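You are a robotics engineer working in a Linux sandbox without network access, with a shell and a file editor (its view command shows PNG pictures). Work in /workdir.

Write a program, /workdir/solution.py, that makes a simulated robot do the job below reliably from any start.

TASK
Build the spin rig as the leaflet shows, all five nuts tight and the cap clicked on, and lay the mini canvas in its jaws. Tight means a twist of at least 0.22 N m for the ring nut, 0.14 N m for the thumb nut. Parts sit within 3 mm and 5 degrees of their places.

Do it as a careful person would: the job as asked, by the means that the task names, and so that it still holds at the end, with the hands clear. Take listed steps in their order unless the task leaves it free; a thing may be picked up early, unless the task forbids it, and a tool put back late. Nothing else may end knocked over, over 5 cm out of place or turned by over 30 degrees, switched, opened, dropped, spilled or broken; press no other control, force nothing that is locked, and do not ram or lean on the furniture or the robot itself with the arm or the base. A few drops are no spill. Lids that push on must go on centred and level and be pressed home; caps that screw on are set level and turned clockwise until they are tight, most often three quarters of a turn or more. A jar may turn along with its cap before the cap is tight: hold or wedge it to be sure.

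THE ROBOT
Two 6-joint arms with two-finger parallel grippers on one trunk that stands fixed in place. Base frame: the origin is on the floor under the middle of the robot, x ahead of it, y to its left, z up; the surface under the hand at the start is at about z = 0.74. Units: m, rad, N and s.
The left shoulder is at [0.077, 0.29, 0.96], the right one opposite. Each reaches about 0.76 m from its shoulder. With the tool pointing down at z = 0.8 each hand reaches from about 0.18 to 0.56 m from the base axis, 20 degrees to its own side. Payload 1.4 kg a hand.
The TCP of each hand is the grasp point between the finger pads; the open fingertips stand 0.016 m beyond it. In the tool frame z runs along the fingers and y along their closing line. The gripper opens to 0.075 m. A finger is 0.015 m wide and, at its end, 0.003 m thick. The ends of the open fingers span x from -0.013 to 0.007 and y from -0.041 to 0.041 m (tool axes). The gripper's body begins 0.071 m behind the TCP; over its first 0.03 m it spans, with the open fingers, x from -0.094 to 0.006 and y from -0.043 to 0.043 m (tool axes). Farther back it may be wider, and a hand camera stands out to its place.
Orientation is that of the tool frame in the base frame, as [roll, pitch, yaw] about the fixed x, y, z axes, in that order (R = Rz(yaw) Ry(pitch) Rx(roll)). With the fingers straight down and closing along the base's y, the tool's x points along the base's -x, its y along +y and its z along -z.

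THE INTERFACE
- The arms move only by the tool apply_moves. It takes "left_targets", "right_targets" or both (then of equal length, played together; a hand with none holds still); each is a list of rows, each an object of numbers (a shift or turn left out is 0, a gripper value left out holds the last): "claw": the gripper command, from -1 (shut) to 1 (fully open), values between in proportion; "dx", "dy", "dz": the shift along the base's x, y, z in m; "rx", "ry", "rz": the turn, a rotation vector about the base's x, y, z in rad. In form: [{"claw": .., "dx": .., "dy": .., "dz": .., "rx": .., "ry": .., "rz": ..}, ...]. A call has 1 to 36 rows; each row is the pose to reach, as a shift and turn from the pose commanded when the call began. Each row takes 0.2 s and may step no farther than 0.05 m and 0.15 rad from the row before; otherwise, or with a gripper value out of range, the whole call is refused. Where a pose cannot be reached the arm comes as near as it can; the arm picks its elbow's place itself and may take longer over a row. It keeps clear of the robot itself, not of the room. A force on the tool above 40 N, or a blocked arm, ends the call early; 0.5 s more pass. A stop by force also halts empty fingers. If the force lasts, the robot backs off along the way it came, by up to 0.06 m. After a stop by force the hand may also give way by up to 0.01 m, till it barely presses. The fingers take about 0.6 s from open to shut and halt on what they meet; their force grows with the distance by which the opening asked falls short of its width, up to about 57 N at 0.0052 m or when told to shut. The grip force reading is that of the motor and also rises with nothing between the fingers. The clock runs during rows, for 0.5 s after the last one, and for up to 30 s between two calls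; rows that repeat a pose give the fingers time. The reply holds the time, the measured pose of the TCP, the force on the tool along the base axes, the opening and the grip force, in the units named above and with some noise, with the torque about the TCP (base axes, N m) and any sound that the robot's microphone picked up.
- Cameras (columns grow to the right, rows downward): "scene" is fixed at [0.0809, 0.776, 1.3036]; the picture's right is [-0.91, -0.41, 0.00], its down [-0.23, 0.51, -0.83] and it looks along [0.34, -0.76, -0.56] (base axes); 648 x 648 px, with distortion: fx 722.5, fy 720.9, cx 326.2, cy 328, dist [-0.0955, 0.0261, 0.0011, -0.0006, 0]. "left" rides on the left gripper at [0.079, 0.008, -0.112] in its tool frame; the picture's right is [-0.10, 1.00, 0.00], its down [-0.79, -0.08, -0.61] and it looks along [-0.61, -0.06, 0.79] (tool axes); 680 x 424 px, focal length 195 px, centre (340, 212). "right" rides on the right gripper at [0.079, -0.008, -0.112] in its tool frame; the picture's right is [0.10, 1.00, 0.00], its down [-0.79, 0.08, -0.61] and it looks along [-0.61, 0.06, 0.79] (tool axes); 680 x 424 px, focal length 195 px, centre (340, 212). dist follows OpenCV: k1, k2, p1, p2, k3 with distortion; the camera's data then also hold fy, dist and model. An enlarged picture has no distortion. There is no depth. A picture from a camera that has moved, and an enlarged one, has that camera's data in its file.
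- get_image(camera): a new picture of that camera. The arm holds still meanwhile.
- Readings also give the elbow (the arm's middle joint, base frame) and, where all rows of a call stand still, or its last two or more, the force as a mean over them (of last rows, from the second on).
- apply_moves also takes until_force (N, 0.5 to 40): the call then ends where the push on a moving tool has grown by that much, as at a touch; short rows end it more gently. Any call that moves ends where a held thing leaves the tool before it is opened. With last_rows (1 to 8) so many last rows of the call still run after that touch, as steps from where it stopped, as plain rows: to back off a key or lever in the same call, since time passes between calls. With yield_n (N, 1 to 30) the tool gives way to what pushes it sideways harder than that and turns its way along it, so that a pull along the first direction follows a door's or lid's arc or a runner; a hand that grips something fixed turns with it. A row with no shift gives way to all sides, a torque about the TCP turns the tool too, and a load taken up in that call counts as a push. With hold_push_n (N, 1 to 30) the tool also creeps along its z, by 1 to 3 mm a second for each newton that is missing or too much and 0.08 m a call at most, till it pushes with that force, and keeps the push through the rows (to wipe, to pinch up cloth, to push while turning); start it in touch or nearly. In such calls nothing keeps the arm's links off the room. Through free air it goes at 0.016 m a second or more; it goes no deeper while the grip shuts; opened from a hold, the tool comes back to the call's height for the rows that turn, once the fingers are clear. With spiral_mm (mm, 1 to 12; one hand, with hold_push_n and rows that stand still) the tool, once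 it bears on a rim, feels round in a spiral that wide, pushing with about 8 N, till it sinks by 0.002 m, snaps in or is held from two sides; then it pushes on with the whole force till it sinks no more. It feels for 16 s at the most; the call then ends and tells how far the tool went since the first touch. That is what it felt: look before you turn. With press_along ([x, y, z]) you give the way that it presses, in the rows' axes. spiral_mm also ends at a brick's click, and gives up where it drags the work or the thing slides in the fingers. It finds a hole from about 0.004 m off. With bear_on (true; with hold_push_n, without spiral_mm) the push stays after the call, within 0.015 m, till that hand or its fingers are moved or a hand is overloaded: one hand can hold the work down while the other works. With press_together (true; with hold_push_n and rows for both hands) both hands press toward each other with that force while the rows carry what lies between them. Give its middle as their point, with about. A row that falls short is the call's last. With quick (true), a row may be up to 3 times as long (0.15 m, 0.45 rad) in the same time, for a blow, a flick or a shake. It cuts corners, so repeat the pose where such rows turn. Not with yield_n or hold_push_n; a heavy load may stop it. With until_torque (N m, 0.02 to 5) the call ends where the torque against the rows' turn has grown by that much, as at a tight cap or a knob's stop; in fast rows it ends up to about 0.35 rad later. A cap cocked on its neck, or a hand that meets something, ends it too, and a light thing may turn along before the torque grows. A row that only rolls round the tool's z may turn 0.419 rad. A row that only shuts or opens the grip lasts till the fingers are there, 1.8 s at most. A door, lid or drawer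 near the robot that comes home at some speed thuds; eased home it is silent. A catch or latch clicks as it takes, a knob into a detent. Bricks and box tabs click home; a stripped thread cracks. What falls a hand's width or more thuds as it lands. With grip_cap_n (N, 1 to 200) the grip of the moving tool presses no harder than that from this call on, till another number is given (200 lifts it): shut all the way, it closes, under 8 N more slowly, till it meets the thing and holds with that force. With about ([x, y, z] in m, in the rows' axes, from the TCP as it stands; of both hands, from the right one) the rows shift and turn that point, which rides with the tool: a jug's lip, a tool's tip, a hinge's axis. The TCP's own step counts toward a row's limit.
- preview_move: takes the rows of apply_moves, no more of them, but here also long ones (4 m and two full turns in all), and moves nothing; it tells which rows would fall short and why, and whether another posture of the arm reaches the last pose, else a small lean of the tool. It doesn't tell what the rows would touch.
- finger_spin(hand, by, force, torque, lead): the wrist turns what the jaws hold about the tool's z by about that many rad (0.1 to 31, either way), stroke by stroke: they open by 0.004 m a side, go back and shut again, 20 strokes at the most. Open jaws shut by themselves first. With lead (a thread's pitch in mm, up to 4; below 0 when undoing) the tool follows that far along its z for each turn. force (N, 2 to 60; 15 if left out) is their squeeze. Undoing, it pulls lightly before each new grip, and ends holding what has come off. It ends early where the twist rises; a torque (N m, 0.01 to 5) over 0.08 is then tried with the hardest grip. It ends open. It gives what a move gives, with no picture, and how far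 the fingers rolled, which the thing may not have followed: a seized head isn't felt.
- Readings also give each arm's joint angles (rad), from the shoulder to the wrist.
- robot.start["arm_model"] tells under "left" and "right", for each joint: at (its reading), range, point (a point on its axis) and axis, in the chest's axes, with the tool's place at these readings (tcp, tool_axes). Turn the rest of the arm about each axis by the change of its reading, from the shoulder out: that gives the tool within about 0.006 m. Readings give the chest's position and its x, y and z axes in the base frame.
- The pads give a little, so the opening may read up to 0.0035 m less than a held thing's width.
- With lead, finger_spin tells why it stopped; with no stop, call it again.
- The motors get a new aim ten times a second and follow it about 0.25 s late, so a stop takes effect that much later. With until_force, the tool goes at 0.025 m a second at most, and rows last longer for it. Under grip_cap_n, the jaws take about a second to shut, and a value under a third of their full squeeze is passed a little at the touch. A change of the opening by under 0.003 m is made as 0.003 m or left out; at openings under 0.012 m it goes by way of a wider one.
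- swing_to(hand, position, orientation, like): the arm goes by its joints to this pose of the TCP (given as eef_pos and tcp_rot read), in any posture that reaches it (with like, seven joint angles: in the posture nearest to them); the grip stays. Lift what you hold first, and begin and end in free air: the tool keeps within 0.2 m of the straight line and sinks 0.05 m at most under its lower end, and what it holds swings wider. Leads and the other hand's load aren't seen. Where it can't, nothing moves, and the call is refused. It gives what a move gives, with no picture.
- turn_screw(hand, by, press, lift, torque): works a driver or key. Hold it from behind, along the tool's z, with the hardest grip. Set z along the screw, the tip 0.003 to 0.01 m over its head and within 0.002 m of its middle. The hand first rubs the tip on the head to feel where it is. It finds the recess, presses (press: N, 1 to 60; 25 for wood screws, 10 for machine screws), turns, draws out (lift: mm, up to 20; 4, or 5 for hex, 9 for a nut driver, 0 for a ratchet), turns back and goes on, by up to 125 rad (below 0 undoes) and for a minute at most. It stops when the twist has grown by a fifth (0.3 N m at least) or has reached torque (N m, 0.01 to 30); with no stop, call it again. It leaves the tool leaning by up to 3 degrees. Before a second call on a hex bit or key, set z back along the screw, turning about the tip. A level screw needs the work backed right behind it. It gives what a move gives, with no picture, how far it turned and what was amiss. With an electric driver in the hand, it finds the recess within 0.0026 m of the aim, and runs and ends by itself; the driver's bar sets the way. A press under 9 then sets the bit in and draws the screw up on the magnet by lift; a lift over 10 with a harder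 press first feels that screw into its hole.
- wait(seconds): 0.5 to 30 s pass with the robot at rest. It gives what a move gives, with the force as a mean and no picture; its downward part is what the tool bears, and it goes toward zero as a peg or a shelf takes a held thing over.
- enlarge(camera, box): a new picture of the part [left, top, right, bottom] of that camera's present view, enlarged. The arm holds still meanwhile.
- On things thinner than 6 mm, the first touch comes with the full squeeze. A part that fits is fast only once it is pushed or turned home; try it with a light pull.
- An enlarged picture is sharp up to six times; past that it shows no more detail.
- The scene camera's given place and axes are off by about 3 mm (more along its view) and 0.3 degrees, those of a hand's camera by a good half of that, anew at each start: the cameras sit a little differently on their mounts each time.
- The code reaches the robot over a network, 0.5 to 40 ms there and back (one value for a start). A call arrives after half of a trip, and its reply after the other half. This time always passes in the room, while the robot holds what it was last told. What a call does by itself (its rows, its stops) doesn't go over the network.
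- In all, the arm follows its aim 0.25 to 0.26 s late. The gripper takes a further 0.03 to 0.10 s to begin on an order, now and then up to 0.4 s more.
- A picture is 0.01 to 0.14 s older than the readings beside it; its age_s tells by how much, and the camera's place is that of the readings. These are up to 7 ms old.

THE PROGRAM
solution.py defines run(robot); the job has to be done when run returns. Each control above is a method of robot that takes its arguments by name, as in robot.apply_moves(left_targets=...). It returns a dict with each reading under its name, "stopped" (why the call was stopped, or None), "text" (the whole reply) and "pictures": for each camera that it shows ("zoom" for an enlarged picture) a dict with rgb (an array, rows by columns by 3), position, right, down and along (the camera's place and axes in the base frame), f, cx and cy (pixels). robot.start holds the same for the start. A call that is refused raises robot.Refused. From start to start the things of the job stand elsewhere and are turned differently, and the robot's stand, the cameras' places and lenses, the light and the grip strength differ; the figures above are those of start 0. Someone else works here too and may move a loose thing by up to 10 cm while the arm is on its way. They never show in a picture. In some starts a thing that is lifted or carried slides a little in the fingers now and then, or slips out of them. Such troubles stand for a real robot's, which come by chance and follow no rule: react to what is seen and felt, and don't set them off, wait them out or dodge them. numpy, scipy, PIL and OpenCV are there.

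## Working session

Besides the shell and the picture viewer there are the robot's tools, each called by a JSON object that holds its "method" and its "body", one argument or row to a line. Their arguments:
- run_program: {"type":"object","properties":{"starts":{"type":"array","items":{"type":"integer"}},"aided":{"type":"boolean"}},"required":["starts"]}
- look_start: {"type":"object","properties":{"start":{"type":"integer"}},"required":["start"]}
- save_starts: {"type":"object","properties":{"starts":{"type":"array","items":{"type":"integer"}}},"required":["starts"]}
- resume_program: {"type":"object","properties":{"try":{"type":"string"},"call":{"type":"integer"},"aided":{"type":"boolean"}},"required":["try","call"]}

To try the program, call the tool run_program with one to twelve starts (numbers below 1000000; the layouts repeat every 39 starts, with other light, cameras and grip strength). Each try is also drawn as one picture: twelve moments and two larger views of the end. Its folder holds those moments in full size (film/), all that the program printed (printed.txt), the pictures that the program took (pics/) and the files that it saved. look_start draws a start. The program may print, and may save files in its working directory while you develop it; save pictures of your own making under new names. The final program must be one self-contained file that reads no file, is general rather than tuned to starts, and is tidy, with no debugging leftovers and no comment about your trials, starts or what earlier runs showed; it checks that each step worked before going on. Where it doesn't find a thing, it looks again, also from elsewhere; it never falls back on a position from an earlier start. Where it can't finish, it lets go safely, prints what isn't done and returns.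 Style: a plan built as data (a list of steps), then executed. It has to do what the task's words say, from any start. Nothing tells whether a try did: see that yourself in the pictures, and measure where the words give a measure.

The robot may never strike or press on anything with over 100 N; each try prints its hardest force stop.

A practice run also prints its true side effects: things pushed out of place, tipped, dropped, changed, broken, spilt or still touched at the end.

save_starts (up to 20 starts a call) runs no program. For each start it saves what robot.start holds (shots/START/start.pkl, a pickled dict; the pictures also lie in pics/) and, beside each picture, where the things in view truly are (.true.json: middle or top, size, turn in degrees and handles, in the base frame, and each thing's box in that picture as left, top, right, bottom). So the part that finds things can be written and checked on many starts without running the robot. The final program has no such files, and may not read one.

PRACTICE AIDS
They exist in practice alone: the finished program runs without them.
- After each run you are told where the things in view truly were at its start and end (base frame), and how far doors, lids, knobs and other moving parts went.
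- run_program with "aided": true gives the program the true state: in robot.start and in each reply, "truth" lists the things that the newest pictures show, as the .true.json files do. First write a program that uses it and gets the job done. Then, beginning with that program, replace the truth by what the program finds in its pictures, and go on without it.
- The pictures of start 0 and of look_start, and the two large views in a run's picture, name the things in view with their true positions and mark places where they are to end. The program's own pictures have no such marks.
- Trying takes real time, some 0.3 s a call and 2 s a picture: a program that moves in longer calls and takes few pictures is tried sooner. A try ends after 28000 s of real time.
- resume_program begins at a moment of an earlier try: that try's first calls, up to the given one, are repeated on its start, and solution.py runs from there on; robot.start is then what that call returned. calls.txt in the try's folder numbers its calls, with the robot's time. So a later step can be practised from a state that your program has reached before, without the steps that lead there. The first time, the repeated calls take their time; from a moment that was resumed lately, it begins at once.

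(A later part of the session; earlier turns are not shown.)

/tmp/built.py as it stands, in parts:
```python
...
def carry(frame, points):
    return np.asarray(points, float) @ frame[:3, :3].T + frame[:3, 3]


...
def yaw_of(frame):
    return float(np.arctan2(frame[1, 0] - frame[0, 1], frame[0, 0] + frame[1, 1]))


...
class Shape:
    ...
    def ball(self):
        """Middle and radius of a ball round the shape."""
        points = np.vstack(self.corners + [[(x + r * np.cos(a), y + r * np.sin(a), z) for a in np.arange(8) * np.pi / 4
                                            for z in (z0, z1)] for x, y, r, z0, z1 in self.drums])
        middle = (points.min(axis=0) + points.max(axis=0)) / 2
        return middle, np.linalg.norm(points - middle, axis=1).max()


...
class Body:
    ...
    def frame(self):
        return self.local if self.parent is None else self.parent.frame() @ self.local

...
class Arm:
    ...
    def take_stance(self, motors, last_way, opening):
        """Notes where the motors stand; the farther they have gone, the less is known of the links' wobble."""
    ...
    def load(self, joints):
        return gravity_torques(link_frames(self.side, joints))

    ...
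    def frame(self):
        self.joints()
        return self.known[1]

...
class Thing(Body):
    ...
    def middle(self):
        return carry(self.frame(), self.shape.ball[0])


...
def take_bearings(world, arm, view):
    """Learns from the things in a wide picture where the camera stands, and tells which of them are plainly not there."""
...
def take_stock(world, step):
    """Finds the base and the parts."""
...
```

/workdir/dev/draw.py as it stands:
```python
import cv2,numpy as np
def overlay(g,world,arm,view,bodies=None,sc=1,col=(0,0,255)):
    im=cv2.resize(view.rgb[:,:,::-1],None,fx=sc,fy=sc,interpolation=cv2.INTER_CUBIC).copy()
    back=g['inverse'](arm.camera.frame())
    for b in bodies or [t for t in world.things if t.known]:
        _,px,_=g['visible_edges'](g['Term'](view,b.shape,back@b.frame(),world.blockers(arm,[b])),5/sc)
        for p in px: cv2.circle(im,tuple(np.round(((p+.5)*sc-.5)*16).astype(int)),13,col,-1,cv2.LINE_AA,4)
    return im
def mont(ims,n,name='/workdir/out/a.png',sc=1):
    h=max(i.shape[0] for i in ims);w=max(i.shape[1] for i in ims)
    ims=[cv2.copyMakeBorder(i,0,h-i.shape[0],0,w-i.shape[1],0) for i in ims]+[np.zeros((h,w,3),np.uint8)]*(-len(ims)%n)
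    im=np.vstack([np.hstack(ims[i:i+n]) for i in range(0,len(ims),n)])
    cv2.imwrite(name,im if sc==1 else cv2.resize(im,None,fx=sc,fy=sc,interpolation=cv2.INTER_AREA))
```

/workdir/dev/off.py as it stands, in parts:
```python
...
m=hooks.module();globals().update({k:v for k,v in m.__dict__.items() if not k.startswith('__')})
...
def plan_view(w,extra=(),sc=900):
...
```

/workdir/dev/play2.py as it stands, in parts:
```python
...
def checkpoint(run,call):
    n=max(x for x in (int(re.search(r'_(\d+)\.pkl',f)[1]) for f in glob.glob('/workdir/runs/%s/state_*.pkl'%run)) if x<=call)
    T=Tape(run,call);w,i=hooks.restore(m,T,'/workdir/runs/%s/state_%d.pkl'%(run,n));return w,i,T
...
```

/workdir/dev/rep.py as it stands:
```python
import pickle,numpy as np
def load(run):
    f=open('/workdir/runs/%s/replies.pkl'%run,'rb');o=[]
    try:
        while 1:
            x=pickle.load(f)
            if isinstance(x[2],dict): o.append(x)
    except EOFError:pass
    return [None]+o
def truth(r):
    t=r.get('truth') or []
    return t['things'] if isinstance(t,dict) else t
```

```bash
cd /workdir && cat > /tmp/t2.py <<'E'
import pickle,numpy as np
TR=pickle.load(open('/workdir/out/truths2.pkl','rb'))
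for t in TR[20]: print(t['name'],np.round(t['centre'],3),t.get('turn'),t.get('size'))
E
python /tmp/t2.py; for s in 10 17 20 24; do echo == $s; cut -c1-170 runs/060_start$s/log.txt | head -40; done; cat dev/around.py
```

```text
round rig base [0.451 0.01  0.786] None [0.16, 0.16, 0.092]
bearing washer [ 0.371 -0.207  0.754] None [0.032, 0.032, 0.005]
bearing washer [ 0.369 -0.306  0.754] None [0.032, 0.032, 0.005]
ball cage [ 0.373 -0.257  0.755] None [0.032, 0.032, 0.006]
splash sleeve [ 0.4   -0.132  0.757] None [0.046, 0.046, 0.034]
bronze bush [ 0.285 -0.05   0.759] None [0.014, 0.014, 0.038]
rig hub [ 0.557 -0.341  0.76 ] None [0.058, 0.058, 0.039]
lower cross bar [0.455 0.197 0.753] None [0.256, 0.03, 0.027]
upper cross bar [0.378 0.384 0.753] None [0.256, 0.03, 0.027]
wide clamp washer [ 0.39  -0.362  0.754] None [0.04, 0.04, 0.004]
canvas jaw [ 0.553 -0.126  0.76 ] None [0.063, 0.022, 0.04]
canvas jaw [ 0.465 -0.288  0.76 ] None [0.063, 0.022, 0.04]
canvas jaw [ 0.571 -0.252  0.76 ] None [0.063, 0.022, 0.04]
canvas jaw [ 0.71 -0.23  0.76] None [0.063, 0.022, 0.04]
mini canvas [0.639 0.353 0.795] None [0.15, 0.15, 0.016]
ring nut [ 0.589 -0.044  0.746] None [0.036, 0.036, 0.012]
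== 10
[0 0s c1] STEP 0 take stock
[1 0s c1]   see l fing:0.60/60:1.0 fing:0.67/66:1.2
[2 0s c1]   see r fing:0.78/65:2.0 fing:0.85/59:2.2
[5 4s c1]   see l base:0.91/182:22.9
[5 4s c1]   see l base:0.57/65:85.3
[5 4s c1]   see l base:0.40/130:146.5
[5 4s c1]   see l base:0.91/183:22.9
[5 4s c1]   see l base:0.91/182:0.3
[7 11s c1]   see l base:0.94/198:1.2
[9 15s c1]   see l base:0.94/179:0.5
[11 18s c1]   see l base:0.90/185:2.6
[13 20s c1]   see l base:0.89/160:1.8
[15 23s c1]   see l base:0.88/161:1.8
[19 33s c1]   see r base:0.90/158:3.8
[21 40s c2]   see r base:0.96/90:4.5
[23 43s c2]   see r base:0.94/133:2.0
[25 46s c2]   see r base:0.89/183:10.1
[27 48s c2]   see r base:0.95/94:5.3
[29 52s c2]   see r base:0.86/116:5.0
[30 56s c21]   see l base:0.90/183:0.3 bar:0.91/86:1.8 hub:0.85/86:3.3 jaw:0.93/75:3.0 jaw:0.97/74:3.6 bar:0.96/72:1.0 jaw:0.88/67:2.4 sleeve:0.95/58:3.4
[30 56s c21]   see l bar:0.97/215:1.2 base:0.94/198:0.6 jaw:0.97/99:1.9 jaw:0.97/90:1.2 jaw:0.82/74:1.6 hub:0.87/53:1.9
[30 56s c22]   see l bar:0.94/251:0.4 base:0.96/180:0.3 bar:0.85/158:1.2 canvas:0.99/129:0.7 hub:0.89/90:1.0 jaw:0.95/77:0.7 jaw:0.81/72:0.6 sleeve:0.95/43:0.8
[30 56s c22]   see l bar:0.96/222:1.6 base:0.91/185:1.5 bar:0.84/158:1.7 hub:0.92/92:2.0 jaw:0.87/77:1.3 jaw:0.84/43:1.9 sleeve:0.98/47:1.7 canvas:1.00/28:2.0
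[30 56s c22]   see l bar:0.99/198:0.9 base:0.86/160:1.0 bar:0.89/159:1.4 hub:0.78/102:1.6 jaw:0.95/73:1.1 canvas:0.99/85:1.4 jaw:0.95/78:0.7 jaw:0.94/68:1.7
[30 56s c22]   see l bar:0.90/242:1.3 bar:0.83/206:1.5 base:0.88/161:1.1 canvas:0.91/150:1.9 jaw:0.75/60:1.4 jaw:0.74/50:1.5 jaw:0.67/27:1.6
[30 56s c22]   see r base:0.94/158:1.9 bar:0.94/158:2.2 hub:0.80/97:3.6 jaw:0.86/95:3.3 jaw:0.88/76:1.6 sleeve:1.00/58:3.0 jaw:0.73/41:2.4
[30 56s c22]   see r hub:0.83/109:1.5 base:0.92/93:0.9 jaw:1.00/73:1.3 jaw:0.88/69:0.4
[30 56s c23]   see r base:0.92/132:1.1 bar:0.84/106:2.0 bar:0.88/102:1.4 hub:0.81/77:0.9 jaw:0.92/61:0.8 jaw:0.90/67:0.7 sleeve:0.95/43:0.8
[30 56s c23]   see r bar:0.84/195:4.6 base:0.89/183:3.6 bar:0.84/85:5.4 canvas:0.99/83:6.7 jaw:0.84/67:2.6 jaw:0.81/68:4.1 jaw:0.86/66:4.6 sleeve:0.91/47:3.3
[30 56s c23]   see r hub:0.77/102:3.6 base:0.97/94:3.9 bar:0.85/82:4.9 jaw:0.95/80:4.7 jaw:0.89/73:4.2 sleeve:0.98/63:3.5 canvas:0.98/52:6.7
[30 56s c23]   see r base:0.89/118:4.7 bar:0.84/79:5.8 hub:0.78/64:4.5 bar:0.67/54:6.7 jaw:0.70/61:3.9
[30 56s c23]   see l base:0.93/184:0.6 bar:0.96/89:0.8 hub:0.85/86:0.7 jaw:0.93/75:0.7 jaw:0.92/74:0.7 bar:0.93/72:0.9 jaw:0.88/67:0.7 sleeve:0.95/58:0.7
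[30 56s c23]   see l bar:0.96/215:0.7 base:0.95/198:0.9 jaw:0.97/99:0.8 jaw:0.97/90:0.6 jaw:0.82/74:1.3 hub:0.85/52:1.2
[30 56s c23]   see l bar:0.95/251:0.1 base:0.95/180:0.2 bar:0.86/158:0.2 canvas:0.99/129:0.4 hub:0.88/90:0.5 jaw:0.97/77:0.3 jaw:0.74/72:0.3 sleeve:0.95/43:0.3
[30 56s c24]   see l bar:0.96/222:1.2 base:0.92/185:1.1 bar:0.85/158:1.2 hub:0.93/92:1.5 jaw:0.90/77:1.1 jaw:0.79/43:1.4 sleeve:0.98/47:1.3 canvas:1.00/28:1.4
[30 56s c24]   see l bar:1.00/198:1.0 base:0.86/159:1.2 bar:0.87/159:1.1 hub:0.78/102:1.7 jaw:0.95/73:1.3 canvas:0.99/85:0.9 jaw:0.95/78:1.0 jaw:0.96/68:1.7
[30 56s c24]   see l bar:0.90/241:0.7 bar:0.82/206:0.8 base:0.89/161:0.6 canvas:0.91/150:0.9 jaw:0.72/53:0.8 jaw:0.74/50:0.8 jaw:0.70/27:0.9
[30 56s c24]   see r base:0.95/158:1.6 bar:0.94/158:2.1 hub:0.81/97:1.4 jaw:0.86/95:1.3 jaw:0.88/76:1.9 sleeve:1.00/58:1.6 jaw:0.73/41:1.7
[30 56s c24]   see r hub:0.83/109:0.3 base:0.94/94:1.6 jaw:0.99/73:0.8 jaw:0.88/69:1.1
[30 56s c24]   see r base:0.92/133:1.6 bar:0.86/106:2.6 bar:0.87/102:2.0 hub:0.81/77:1.1 jaw:0.93/61:1.3 jaw:0.90/67:1.2 sleeve:0.95/43:1.3
== 17
[0 0s c1] STEP 0 take stock
[1 0s c1]   see l fing:0.83/60:2.3 fing:0.77/65:2.4
[2 0s c1]   see r fing:0.75/65:1.9 fing:0.75/59:2.1
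[5 6s c1]   see l base:0.82/176:17.8
[5 6s c1]   see l base:0.35/214:54.6
[5 6s c1]   see l base:0.31/195:114.4
[5 6s c1]   see l base:0.82/176:17.7
[5 6s c1]   see l base:0.83/177:0.3
[7 10s c1]   see l base:0.90/165:2.1
[9 13s c1]   see l base:0.85/166:23.7
[11 15s c1]   see l base:0.95/203:5.6
[13 18s c1]   see l base:0.93/46:3.6
[17 26s c1]   see r base:0.95/192:25.4
[19 33s c1]   see r base:0.97/65:0.9
[21 36s c2]   see r base:0.94/135:0.7
[23 39s c2]   see r base:0.96/159:13.0
[25 42s c2]   see r base:0.93/198:5.8
[27 45s c2]   see r base:0.96/27:4.5
[28 49s c24]   see l bar:0.91/218:3.5 base:0.90/177:4.0
[28 49s c24]   see l bar:0.92/206:1.5 base:0.93/165:0.5
[28 49s c24]   see l bar:0.90/223:1.8 base:0.95/162:1.5 jaw:0.93/67:6.7 jaw:0.78/41:2.0 sleeve:0.89/38:10.0
[28 49s c24]   see l base:0.94/203:1.2 jaw:0.87/78:1.3 sleeve:0.98/49:3.2
[28 49s c24]   see l bar:0.75/201:1.3 base:0.94/47:1.5
[28 49s c24]   see r bar:0.87/227:3.1 base:0.95/191:1.2 jaw:0.86/59:2.9 sleeve:0.83/42:3.8
[28 49s c24]   see r bar:0.92/215:1.2 jaw:0.91/89:0.9 sleeve:0.99/76:1.8 base:0.97/65:0.9
[28 49s c24]   see r bar:0.92/231:1.5 base:0.96/136:1.4 jaw:0.74/77:1.1 jaw:0.85/75:0.8
[28 49s c24]   see r bar:0.92/244:1.7 base:0.96/159:1.8 jaw:0.81/72:1.6 jaw:0.84/51:1.8
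[28 49s c25]   see r base:0.94/198:2.6 jaw:0.87/92:2.2 jaw:0.86/79:1.6 sleeve:0.96/51:1.7
[28 49s c25]   see r bar:0.83/195:2.6 jaw:0.85/95:1.8 jaw:0.84/55:2.3 sleeve:0.89/38:2.1 base:0.96/26:2.7
[28 49s c25]   see l bar:0.91/217:2.5 base:0.92/177:2.6
[28 49s c25]   see l bar:0.92/206:0.5 base:0.92/164:0.4
[28 49s c25]   see l bar:0.90/223:0.8 base:0.94/162:0.8 jaw:0.90/67:0.8 jaw:0.76/41:0.8 sleeve:0.97/38:0.9
[28 49s c25]   see l base:0.94/204:0.5 jaw:0.91/78:0.6 sleeve:1.00/49:0.7
[28 49s c25]   see l bar:0.77/201:1.0 base:0.94/47:1.0
[28 49s c25]   see r bar:0.87/227:0.6 base:0.95/191:0.5 jaw:0.83/59:0.6 sleeve:0.93/42:0.8
[28 49s c25]   see r bar:0.92/215:1.0 jaw:0.94/89:0.8 sleeve:0.99/76:0.9 base:0.97/65:0.9
[28 49s c25]   see r bar:0.92/231:1.3 base:0.96/135:1.2 jaw:0.77/77:1.1 jaw:0.85/75:1.3
[28 49s c25]   see r bar:0.92/244:1.0 base:0.96/159:1.3 jaw:0.82/73:1.1 jaw:0.86/51:1.0
[28 49s c25]   see r base:0.93/198:2.2 jaw:0.89/92:1.8 jaw:0.86/79:1.3 sleeve:0.96/51:1.5
[28 49s c26]   see r bar:0.83/195:1.7 jaw:0.86/95:1.0 jaw:0.84/55:1.5 sleeve:0.89/38:1.3 base:0.96/26:1.8
== 20
[0 0s c1] STEP 0 take stock
[1 0s c1]   see l fing:0.73/59:0.9 fing:0.80/65:0.9
[2 0s c1]   see r fing:0.78/64:1.9 fing:0.78/59:2.0
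[5 6s c1]   see l base:0.37/221:96.0
[5 6s c1]   see l base:0.32/154:9.2
[5 6s c1]   see l base:0.90/73:38.7
[5 6s c1]   see l base:0.94/72:38.5
[5 6s c1]   see l base:0.89/73:2.8
[7 10s c1]   see l base:0.93/152:10.2
[9 13s c1]   see l base:0.93/159:16.2
[11 15s c1]   see l base:0.93/209:16.0
[13 18s c1]   see l base:0.98/56:5.5
[17 26s c1]   see r base:0.84/186:21.4
[19 33s c2]   see r base:0.86/80:4.9
[21 37s c2]   see r base:0.81/146:3.9
[23 40s c2]   see r base:0.76/165:9.9
[25 42s c2]   see r base:0.93/210:9.7
[27 45s c2]   see r base:0.97/34:2.6
[28 50s c24]   see l base:0.94/70:2.6
[28 50s c24]   see l bar:0.93/176:7.3 base:0.94/155:3.1
[28 50s c24]   see l bar:0.82/190:5.2 base:0.94/158:3.6
[28 50s c24]   see l base:0.92/207:6.7 bar:0.65/175:5.2
[28 50s c24]   see l bar:0.94/196:4.1 base:0.98/50:2.7
[28 50s c24]   see r base:0.82/184:1.9 bar:1.00/28:11.2
[28 50s c24]   see r base:1.00/81:1.6
[28 50s c24]   see r base:0.94/145:1.4 bar:0.68/109:3.5
[28 50s c25]   see r base:0.92/166:1.8 bar:0.94/82:3.1
[28 50s c25]   see r base:0.93/211:1.3
[28 50s c25]   see r bar:0.74/70:0.3 base:1.00/34:1.0
[28 50s c25]   see l base:0.93/70:1.8
[28 50s c25]   see l bar:0.94/176:2.6 base:0.94/154:3.6
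[28 50s c25]   see l bar:0.80/190:3.8 base:0.94/158:3.5
[28 50s c25]   see l base:0.92/207:4.2 bar:0.66/175:2.8
[28 50s c25]   see l bar:0.94/196:1.4 base:1.00/50:0.5
[28 50s c25]   see r base:0.85/184:1.0 bar:1.00/28:0.6
[28 50s c25]   see r base:0.99/81:1.2
[28 50s c25]   see r base:0.94/145:1.3 bar:0.72/109:2.3
[28 50s c25]   see r base:0.92/166:0.9 bar:0.95/82:1.5
[28 50s c25]   see r base:0.93/211:0.8
[28 50s c25]   see r bar:0.73/71:0.5 base:0.97/34:0.7
== 24
[0 0s c1] STEP 0 take stock
[1 0s c1]   see l fing:0.68/59:1.7 fing:0.82/65:1.7
[2 0s c1]   see r fing:0.69/67:2.4 fing:0.77/62:2.3
[5 3s c1]   see l base:0.85/181:8.1
[5 3s c1]   see l base:0.41/70:42.1
[5 3s c1]   see l base:0.40/95:146.0
[5 3s c1]   see l base:0.85/182:8.2
[5 3s c1]   see l base:0.86/182:0.2
[7 6s c1]   see l base:0.78/197:3.5
[9 9s c1]   see l base:0.84/154:2.6
[13 17s c1]   see r base:0.92/173:2.1
[15 24s c1]   see r base:0.88/91:2.4
[17 28s c1]   see r base:0.98/103:0.9
[19 30s c2]   see r base:0.97/181:3.2
[21 33s c2]   see r base:0.92/150:2.8
[23 36s c2]   see r base:0.89/115:1.4
[24 40s c21]   see l bar:0.95/233:4.6 bar:0.91/215:4.7 base:0.84/182:1.7 jaw:0.81/68:4.0 jaw:0.84/67:4.7 jaw:0.74/50:6.0 canvas:0.98/51:8.2 sleeve:0.84/43:4.4
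[24 40s c21]   see l base:0.84/201:1.0 bar:1.00/158:2.8 canvas:0.98/127:4.4 bar:0.99/115:3.2 jaw:0.93/86:2.9 jaw:0.93/71:3.0 jaw:0.95/65:3.0 sleeve:0.98/62:3.2
[24 40s c21]   see l bar:0.89/262:1.7 bar:0.83/251:1.6 canvas:0.67/177:3.4 base:0.84/153:0.8
[24 40s c21]   see r base:0.93/172:0.7 bar:0.96/104:1.3 jaw:0.88/76:1.9 jaw:0.85/88:1.3 jaw:0.89/71:3.0 sleeve:0.94/54:1.8
[24 40s c21]   see r jaw:0.90/105:1.0 base:0.89/92:0.5 jaw:0.91/89:0.6 sleeve:0.97/33:0.3
[24 40s c21]   see r bar:0.83/126:2.2 bar:0.90/121:2.4 base:1.00/103:1.5 jaw:0.82/72:1.9 jaw:0.88/75:3.4 jaw:0.74/72:1.8 jaw:0.90/52:1.8 sleeve:0.91/46:1.5
[24 40s c21]   see r base:0.97/181:1.7 bar:0.89/154:2.4 bar:0.86/102:2.5 jaw:0.83/72:2.1 jaw:0.75/69:1.6 canvas:0.97/72:3.3 jaw:0.86/66:1.7 sleeve:1.00/43:1.5
[24 40s c22]   see r base:0.93/150:2.4 jaw:0.93/87:1.7 jaw:0.95/75:2.0 jaw:0.91/74:0.9 jaw:0.87/75:1.3 sleeve:0.94/63:1.7 bar:0.94/32:2.9 canvas:0.88/26:2.8
[24 40s c22]   see r base:0.90/115:1.3 bar:0.61/83:1.8 bar:0.59/86:1.9 jaw:0.82/68:1.3 jaw:0.90/52:1.2
[24 40s c22]   see l bar:0.95/233:0.8 bar:0.92/214:0.8 base:0.84/182:0.5 jaw:0.82/68:0.5 jaw:0.84/67:0.4 jaw:0.65/57:0.5 canvas:0.98/51:1.0 sleeve:0.95/43:0.7
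[24 40s c22]   see l base:0.85/201:0.1 bar:0.99/159:0.7 canvas:0.98/127:1.2 bar:0.99/115:0.9 jaw:0.93/86:0.7 jaw:0.92/71:0.9 jaw:0.95/65:0.6 sleeve:0.97/63:0.6
[24 40s c22]   see l bar:0.89/262:0.7 bar:0.83/251:0.7 canvas:0.67/177:1.3 base:0.84/153:0.2
[24 40s c22]   see r base:0.92/172:0.7 bar:0.97/104:0.8 jaw:0.91/76:0.6 jaw:0.86/88:0.6 jaw:0.87/71:0.7 sleeve:0.94/54:0.7
[24 40s c22]   see r jaw:0.88/105:0.2 base:0.89/92:0.9 jaw:0.91/89:0.6 sleeve:0.97/33:0.5
[24 40s c22]   see r bar:0.85/126:1.7 bar:0.91/121:1.9 base:0.99/105:1.3 jaw:0.82/72:1.4 jaw:0.89/75:1.4 jaw:0.75/72:1.3 jaw:0.90/52:1.2 sleeve:0.91/46:1.2
[24 40s c23]   see r base:0.97/181:1.2 bar:0.89/154:1.5 bar:0.87/102:1.6 canvas:0.97/72:2.0 jaw:0.83/72:1.4 jaw:0.74/69:1.0 jaw:0.85/66:1.2 sleeve:0.98/43:1.1
[24 40s c23]   see r base:0.93/150:2.0 jaw:0.93/87:1.6 jaw:0.95/75:1.8 jaw:0.91/74:1.1 jaw:0.87/75:1.3 sleeve:0.94/63:1.6 bar:0.94/32:2.5 canvas:0.89/27:2.6
[24 40s c23]   see r base:0.89/115:0.9 bar:0.59/83:1.2 bar:0.59/86:1.2 jaw:0.82/68:0.9 jaw:0.90/52:0.9
[24 40s c38] STEP 1 x
[24 40s c38] MISSING ['leaflet stand']
[26 40s c38] TRUE 
[26 40s c38] END
"""around.py RUN x y z radius from to [max]: crops of all hand pictures that show a point"""
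import sys,glob,json,re;sys.path.insert(0,'/workdir/dev')
import numpy as np,cv2
from draw import mont
run=sys.argv[1];p=np.array([float(v) for v in sys.argv[2:5]]);r=float(sys.argv[5]);a,b=int(sys.argv[6]),int(sys.argv[7]);ims=[]
for f in sorted(glob.glob('/workdir/runs/%s/pics/*.png'%run)+glob.glob('/workdir/runs/%s/pics/*.jpg'%run),key=lambda f:int(f.split('/')[-1].split('_')[0])):
    n=int(f.split('/')[-1].split('_')[0])
    if not a<=n<=b: continue
    j=json.load(open(f[:-4]+'.json'));d=p-j['position'];z=d@j['along']
    if z<.03: continue
    im=cv2.imread(f);u,v=j['cx']+j['f']*(d@j['right'])/z,j['cy']+j['f']*(d@j['down'])/z;h=j['f']*r/z
    if not(0<u<im.shape[1] and 0<v<im.shape[0]): continue
    s=130/h;c=cv2.warpAffine(im,np.array([[s,0,130-s*u],[0,s,130-s*v]]),(260,260),flags=cv2.INTER_CUBIC)
    cv2.putText(c,f.split('/')[-1][:-4],(2,14),0,.5,(0,0,255),1);ims.append((255*(c/255.)**.6).astype(np.uint8))
mont(ims[:int(sys.argv[8]) if len(sys.argv)>8 else 15],5)
```

```bash
cd /workdir && python dev/around.py 060_start17 0.66 -0.272 0.76 0.12 1 40 5 && cp out/a.png out/b.png && python dev/around.py 060_start20 0.71 -0.23 0.76 0.12 1 40 5 && cp out/a.png out/c.png && python dev/around.py 060_start10 0.682 -0.553 0.745 0.08 1 80 5 && python -c "
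import cv2,numpy as np
ims=[cv2.imread('/workdir/out/%s.png'%n) for n in 'bca'];W=max(i.shape[1] for i in ims)
cv2.imwrite('/workdir/out/a.png',np.vstack([np.pad(i,((0,0),(0,W-i.shape[1]),(0,0))) for i in ims]))"
```

```text
(no output)
```

View /workdir/out/a.png

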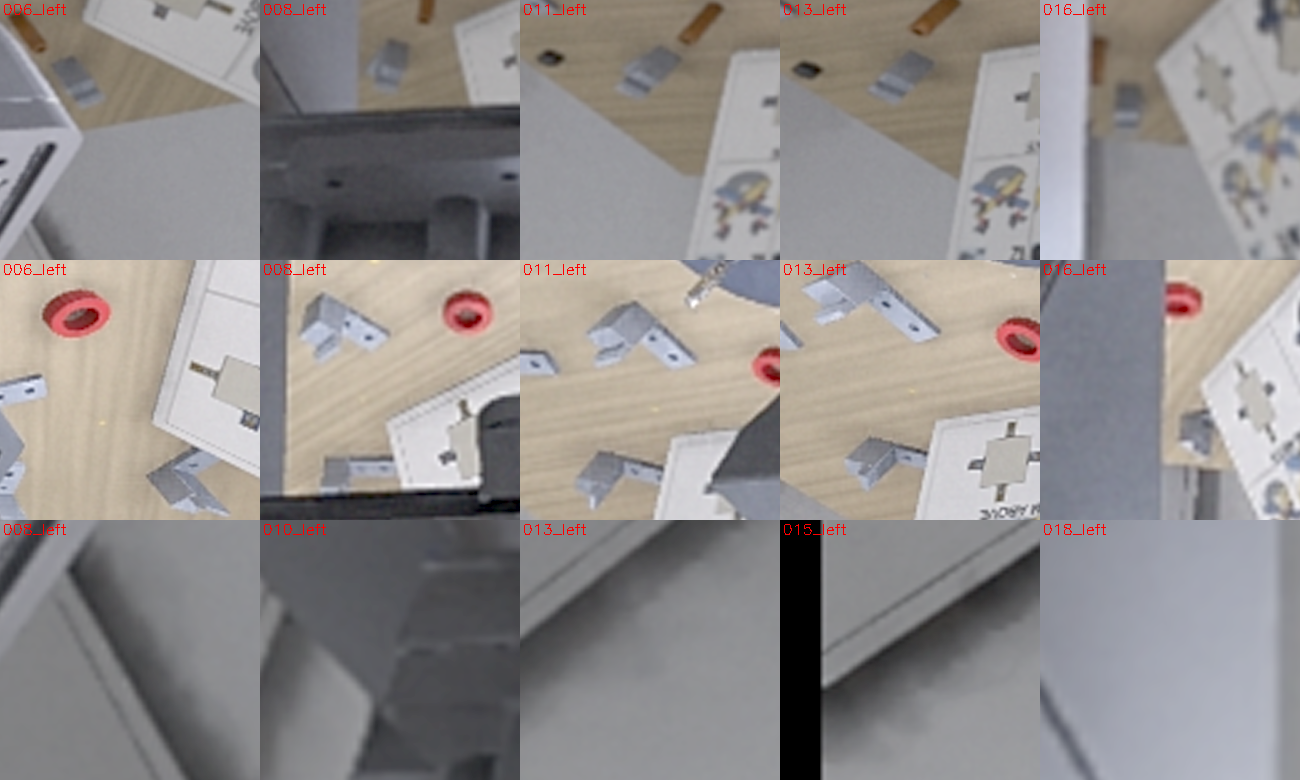

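```bash
cd /workdir && cat > dev/gs.py <<'E'
"""gs.py RUN kindname: replays take_stock and prints the guesses for a kind"""
import sys;sys.path.insert(0,'/workdir/dev')
from play2 import *
import pickle
run,name=sys.argv[1:3]
w,i,T=checkpoint(run,0);T.stop=10**9;m.LOG=lambda *a:(print(T.n,*a) if a[0]=='peer' else None);m.CHECKPOINT=lambda *a:None;m.TRACE=hooks.tb
ca=m.candidates;ce=m.census;SH=[]
def c2(sweep,kind,*a,**k):
    g=list(ca(sweep,kind,*a,**k))
    if kind.name==name and g: print('  ',T.n,' '.join('%.2f@%.0f,%.0f%s'%(x.merit,*carry(x.frame,kind.shape.ball[0])[:2]*1000,'F'*int(x.frame[2,2]<.5)) for x in sorted(g,key=lambda x:-x.merit)[:6]))
    return g
def ce2(world,shots,*a,**k):
    SH.extend(s for s in shots if s not in SH);ce(world,shots,*a,**k)
m.candidates=c2;m.census=ce2
try: take_stock(w,None)
except Stop: print('stopped')
print([(t.middle()*1000).round() for t in w.things if t.kind.name==name], 'stand',w.one(STAND).frame()[:2,3],yaw_of(w.one(STAND).frame())/DEG)
cv2.imwrite('/workdir/out/a.png',plan_view(w,sc=600))
E
python dev/gs.py 060_start17 jaw; cp out/a.png out/b.png;  python dev/gs.py 060_start20 jaw; cp out/a.png out/c.png; python dev/gs.py 060_start24 'leaflet stand'; cat /tmp/dry.txt
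```

```text
   28 0.88@470,-373 0.87@426,-109 0.49@332,-352 0.33@378,-592 0.29@197,429 0.27@224,131
   28 0.49@332,-352 0.33@378,-592 0.29@197,429 0.27@224,131 0.20@180,407 0.20@298,-621
   28 0.87@560,-329 0.57@668,-181 0.46@303,-353 0.37@206,424 0.31@205,43 0.30@203,72
   28 0.57@668,-181 0.37@206,424 0.36@334,-332 0.31@205,43 0.30@203,72 0.28@221,131
   46 0.58@179,386F 0.53@223,43F 0.49@667,-181 0.45@212,397F 0.43@316,-327F 0.39@226,-31F
   46 0.36@387,21F 0.35@424,-44F 0.32@422,28 0.30@454,96F 0.26@401,96F 0.25@486,84F
46 peer [610.8 357.3] left 142 334 168
   51 0.46@601,494F 0.43@599,532F 0.40@530,215F 0.31@629,487F 0.29@532,437 0.29@528,215F
51 peer [610.8 357.3] left 142 166 81
   55 0.44@599,532F 0.32@603,510 0.32@550,219F 0.29@629,501F 0.28@530,216F 0.27@531,220
   55 0.46@410,102F 0.34@401,95F
55 peer [610.8 357.3] left 142 85 43
   60 0.44@599,532F 0.32@603,510 0.29@629,501F 0.28@573,443 0.26@340,255F 0.24@424,458
   60 0.46@410,102F 0.34@401,95F
60 peer [610.8 357.3] left 142 42 9
   66 0.60@614,79F 0.56@613,107F 0.46@618,163F 0.45@610,122F 0.44@599,532F 0.42@614,87F
   66 0.46@410,102F 0.40@523,67F 0.34@401,95F 0.33@523,67F 0.30@523,65F
   66 0.60@614,79F 0.56@613,107F 0.46@618,163F 0.45@610,122F 0.44@599,532F 0.42@614,87F
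   66 0.46@410,102F 0.40@523,67F 0.34@401,95F 0.33@523,67F 0.30@523,65F
66 peer [610.8 357.3] left 142 33 1
   70 0.46@616,64F 0.41@613,99F 0.38@611,120F 0.33@614,89F 0.28@573,443 0.26@605,484F
   70 0.46@410,102F 0.40@523,67F 0.34@401,95F 0.33@523,67F 0.30@523,65F
70 peer [650. 420.] left 142 314 206
   74 0.83@644,493F 0.76@440,469F 0.67@594,438F 0.61@613,439F 0.60@533,434F 0.59@653,476F
[array([ 471., -371.,  760.]), array([ 421., -112.,  760.]), array([ 559., -328.,  760.]), array([644., 493., 749.])] stand [0.6 0. ] 3.8328960389140168
   28 0.75@457,-282 0.43@649,-155 0.43@422,-595 0.41@365,-354 0.38@389,-132 0.32@182,404
   28 1.05@458,-279 0.98@563,-239 0.64@520,-123 0.50@360,-320 0.43@421,-589 0.38@336,-182
   28 0.64@520,-123 0.50@360,-320 0.43@421,-589 0.42@345,-277 0.38@336,-182 0.35@431,24
   46 0.92@548,-115 0.51@524,-119F 0.49@222,-8F 0.45@439,18F 0.40@272,-101F 0.38@195,133F
   46 0.31@489,57F 0.27@407,37F 0.26@483,74 0.25@454,82F 0.24@374,-6F 0.24@448,43F
   46 0.49@222,-8F 0.45@439,18F 0.40@272,-101F 0.38@195,133F 0.38@279,-137F 0.37@304,-276F
   46 0.31@489,57F 0.27@407,37F 0.26@483,74 0.25@454,82F 0.24@374,-6F 0.24@448,43F
46 peer [626.1 364.9] left 140 313 170
   51 1.00@566,340F 0.64@600,514F 0.58@579,252F 0.58@583,476F 0.56@543,405F 0.55@540,397F
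[array([ 460., -280.,  760.]), array([ 566., -241.,  760.]), array([ 548., -115.,  760.]), array([566., 340., 750.])] stand [0.6 0.1] 6.73391332608911
   24 0.81@648,35 0.78@647,37 0.73@645,182 0.68@644,210 0.67@648,48 0.67@647,44
   24 0.72@645,182 0.68@644,223 0.68@648,48 0.67@648,48 0.67@648,48 0.67@647,44
   24 0.80@644,31 0.70@645,24 0.70@641,182 0.68@644,45 0.68@644,45 0.68@644,44
[array([ 85.,   0., 130.])] stand [0. 0.] 0.0
10 OK 1328s pics 338 cpu 108 t12 t19 | 21 the thumb nut cannot be brought to its seat | 
17 OK 1338s pics 352 cpu 100 s17 s21 t21 | 21 the thumb nut cannot be brought to its seat | 17 hit -3 set_down
35 OK 1336s pics 349 cpu 93 s17 t20 |  | 22 hit -8 let_go
34 OK 1419s pics 363 cpu 99 t10 t12 t16 t17 t18 t19 t21 |  | 
20 OK 1442s pics 370 cpu 92 t12 s17 t17 t21 | 17 the jaw cannot be brought to its seat | 22 hit -8 let_go
21 OK 1318s pics 348 cpu 76 t20 |  | 22 hit -7 let_go
22 OK 1401s pics 369 cpu 80 s8 t16 t17 t19 t20 t21 t21 t22 |  | 
23 OK 1387s pics 352 cpu 81 t12 t17 t20 t21 |  | 22 hit -5 let_go
```

```bash
cd /workdir && cat dev/ov.py; cat dev/draw.py; sed -n 1,60p src/b_shape.py | head -5; grep -n "get_image\|enlarge" runs/060_start17/calls.txt | cut -c1-90 | head -24
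```

```text
import sys,glob,cv2; sys.path.insert(0,'/workdir/dev')
from draw import mont
d=glob.glob('/workdir/runs/%s*'%sys.argv[1])[0];fs=sorted(glob.glob(d+'/ov/*.jpg'))
sel=[d+'/ov/%04d.jpg'%int(x) for x in sys.argv[2:]] or fs[-4:]
ims=[cv2.imread(f) for f in sel];mont(ims,1 if ims[0].shape[1]>900 else 2,sc=1 if len(ims)<=4 else .75)
import cv2,numpy as np
def overlay(g,world,arm,view,bodies=None,sc=1,col=(0,0,255)):
    im=cv2.resize(view.rgb[:,:,::-1],None,fx=sc,fy=sc,interpolation=cv2.INTER_CUBIC).copy()
    back=g['inverse'](arm.camera.frame())
    for b in bodies or [t for t in world.things if t.known]:
        _,px,_=g['visible_edges'](g['Term'](view,b.shape,back@b.frame(),world.blockers(arm,[b])),5/sc)
        for p in px: cv2.circle(im,tuple(np.round(((p+.5)*sc-.5)*16).astype(int)),13,col,-1,cv2.LINE_AA,4)
    return im
def mont(ims,n,name='/workdir/out/a.png',sc=1):
    h=max(i.shape[0] for i in ims);w=max(i.shape[1] for i in ims)
    ims=[cv2.copyMakeBorder(i,0,h-i.shape[0],0,w-i.shape[1],0) for i in ims]+[np.zeros((h,w,3),np.uint8)]*(-len(ims)%n)
    im=np.vstack([np.hstack(ims[i:i+n]) for i in range(0,len(ims),n)])
    cv2.imwrite(name,im if sc==1 else cv2.resize(im,None,fx=sc,fy=sc,interpolation=cv2.INTER_AREA))
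# ---------------------------------------------------------------- shapes

class Shape:
    """A rigid thing as convex solids, which hide and collide, and the edges it shows. Sizes are given in mm."""

1:1 0.1 s enlarge
2:2 0.1 s enlarge
5:5 5.8 s get_image
7:7 10.1 s get_image
9:9 12.7 s get_image
11:11 14.9 s get_image
13:13 18.1 s get_image
17:17 26.1 s get_image
19:19 32.7 s get_image
21:21 36.5 s get_image
23:23 39.1 s get_image
25:25 41.5 s get_image
27:27 44.9 s get_image
30:30 83.2 s get_image
32:32 85.9 s get_image
34:34 88.7 s get_image
36:36 94.0 s get_image
39:39 103.5 s get_image
41:41 106.1 s get_image
43:43 108.8 s get_image
45:45 113.7 s get_image
49:49 156.1 s get_image
50:50 156.2 s get_image
51:51 156.2 s enlarge
```

```bash
cd /workdir && cat >> dev/gs.py <<'E'
if len(sys.argv)>3:
    from draw import *
    ims=[]
    for k in sys.argv[3:]:
        s=SH[int(k)];s.arm.take_stance(*s.stance);take_bearings(w,s.arm,s.view)
        im=overlay(globals(),w,s.arm,s.view);ims.append((255*(im/255.)**.7).astype(np.uint8))
    mont(ims,2)
E
python dev/gs.py 060_start17 x 0 9 10 11 12 14 >/dev/null
```

```text
(no output)
```

View /workdir/out/a.png

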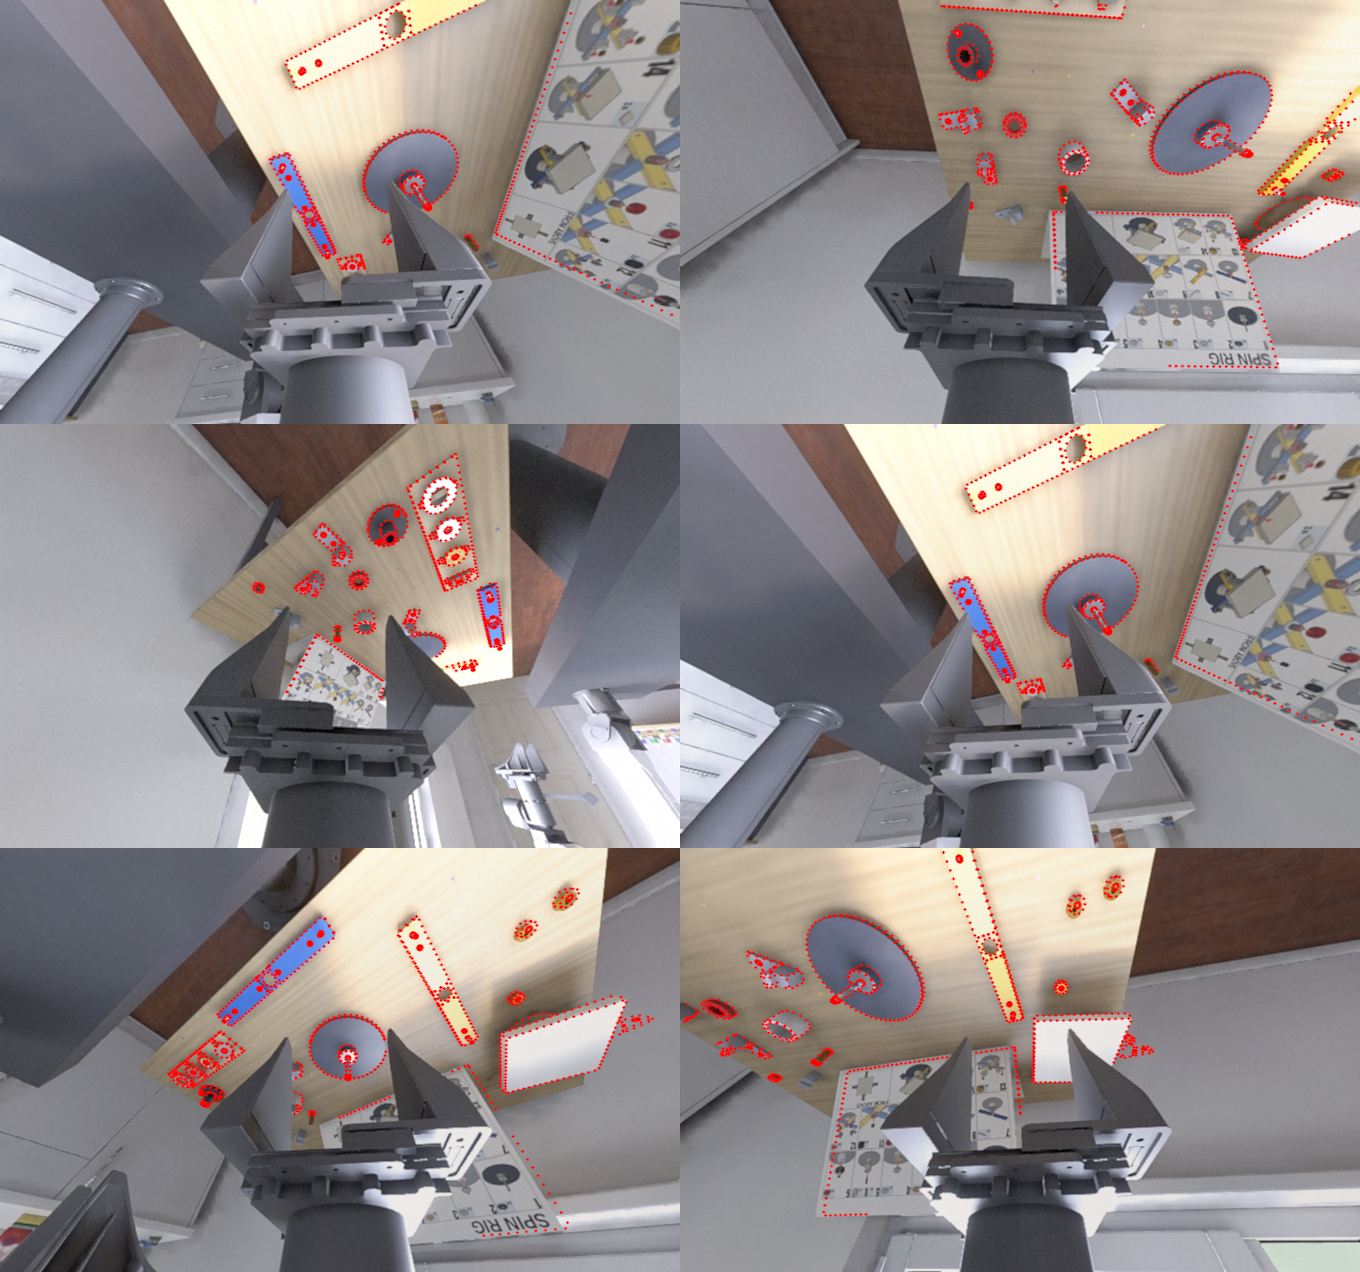

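```bash
cd /workdir && python dev/gs.py 060_start10 'thumb nut' 20 22 24 26 28 3 | cut -c1-110 | awk 'NR<60'
```

```text
   30 1.11@295,496 1.10@177,320 1.08@347,486 0.55@397,-186 0.47@403,-73 0.43@243,-249
   30 0.59@225,-141 0.56@243,-81 0.49@161,444 0.35@264,-214 0.33@443,156 0.23@401,-545
   48 0.81@250,108F 0.60@264,-167F 0.59@225,-141 0.58@244,-81F 0.58@226,413F 0.56@243,-81
   48 0.43@250,106F 0.38@263,72F 0.37@255,148F 0.27@250,136F 0.26@260,88F 0.18@255,89F
   48 0.81@250,108F 0.60@264,-167F 0.59@225,-141 0.58@244,-81F 0.58@226,413F 0.56@243,-81
   48 0.43@250,106F 0.38@263,72F 0.37@255,148F 0.27@250,136F 0.26@260,88F 0.18@255,89F
48 peer [571.1 439.3] left 134 338 187
   52 0.69@502,515F 0.64@501,555F 0.63@514,555F 0.59@504,291F 0.40@486,554F 0.36@565,578F
   52 -0.12@371,189 -0.17@369,191F -0.27@408,145F -0.45@392,176 -0.48@397,163 -0.49@381,186
52 peer [571.1 439.3] left 134 151 65
   56 0.72@356,476 0.70@305,485 0.69@502,515F 0.66@303,487F 0.63@501,555F 0.63@514,555F
   56 -0.12@371,189 -0.17@369,191F -0.27@408,145F -0.45@392,176 -0.48@397,163 -0.49@381,186
56 peer [571.1 439.3] left 134 86 28
   60 0.70@305,485 0.66@303,487F 0.52@356,476 0.43@494,417F 0.31@417,296F 0.29@449,162F
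   60 -0.02@409,146F -0.40@380,189 -0.49@392,176 -0.50@389,180 -0.51@376,189F -0.51@403,153F
60 peer [571.1 439.3] left 134 58 21
   65 0.70@305,485 0.66@303,487F 0.52@356,476 0.31@417,296F 0.29@449,162F 0.25@504,520F
   65 -0.02@409,146F -0.40@380,189 -0.49@392,176 -0.50@389,180 -0.51@376,189F -0.51@403,153F
65 peer [571.1 439.3] right 134 37 10
   71 0.70@305,485 0.66@303,487F 0.58@271,389F 0.52@356,476 0.29@449,162F 0.25@504,520F
   71 -0.02@409,146F -0.49@392,176 -0.51@376,189F -0.51@403,153F -0.52@380,187 -0.53@401,159
71 peer [650. 420.] left 52 307 161
   77 0.63@522,297F 0.62@492,414F 0.52@523,286F 0.45@436,439F 0.43@738,569 0.41@761,252
77 peer [650. 140.] left 196 123 79
   83 0.76@524,293F 0.71@525,284F 0.67@511,321F 0.58@526,270F 0.51@354,241F 0.46@505,278F
   83 0.53@406,102F 0.53@405,79F 0.49@400,92F 0.48@409,110F 0.40@391,63F 0.29@395,84F
83 peer [ 650. -140.] right 224 240 196
   88 0.63@614,-292F 0.62@698,-286F 0.57@648,-290F 0.54@627,-304F 0.43@349,-38 0.42@411,-192F
   88 -0.35@357,40 -0.51@350,44F
88 peer [ 650. -420.] right 192 368 345
   93 0.84@682,-553F 0.80@676,-539F 0.76@685,-560F 0.71@672,-530F 0.71@688,-570F 0.69@695,-589F
[array([295., 494., 746.]), array([175., 319., 746.]), array([347., 485., 746.]), array([ 682., -553.,  749.])
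```

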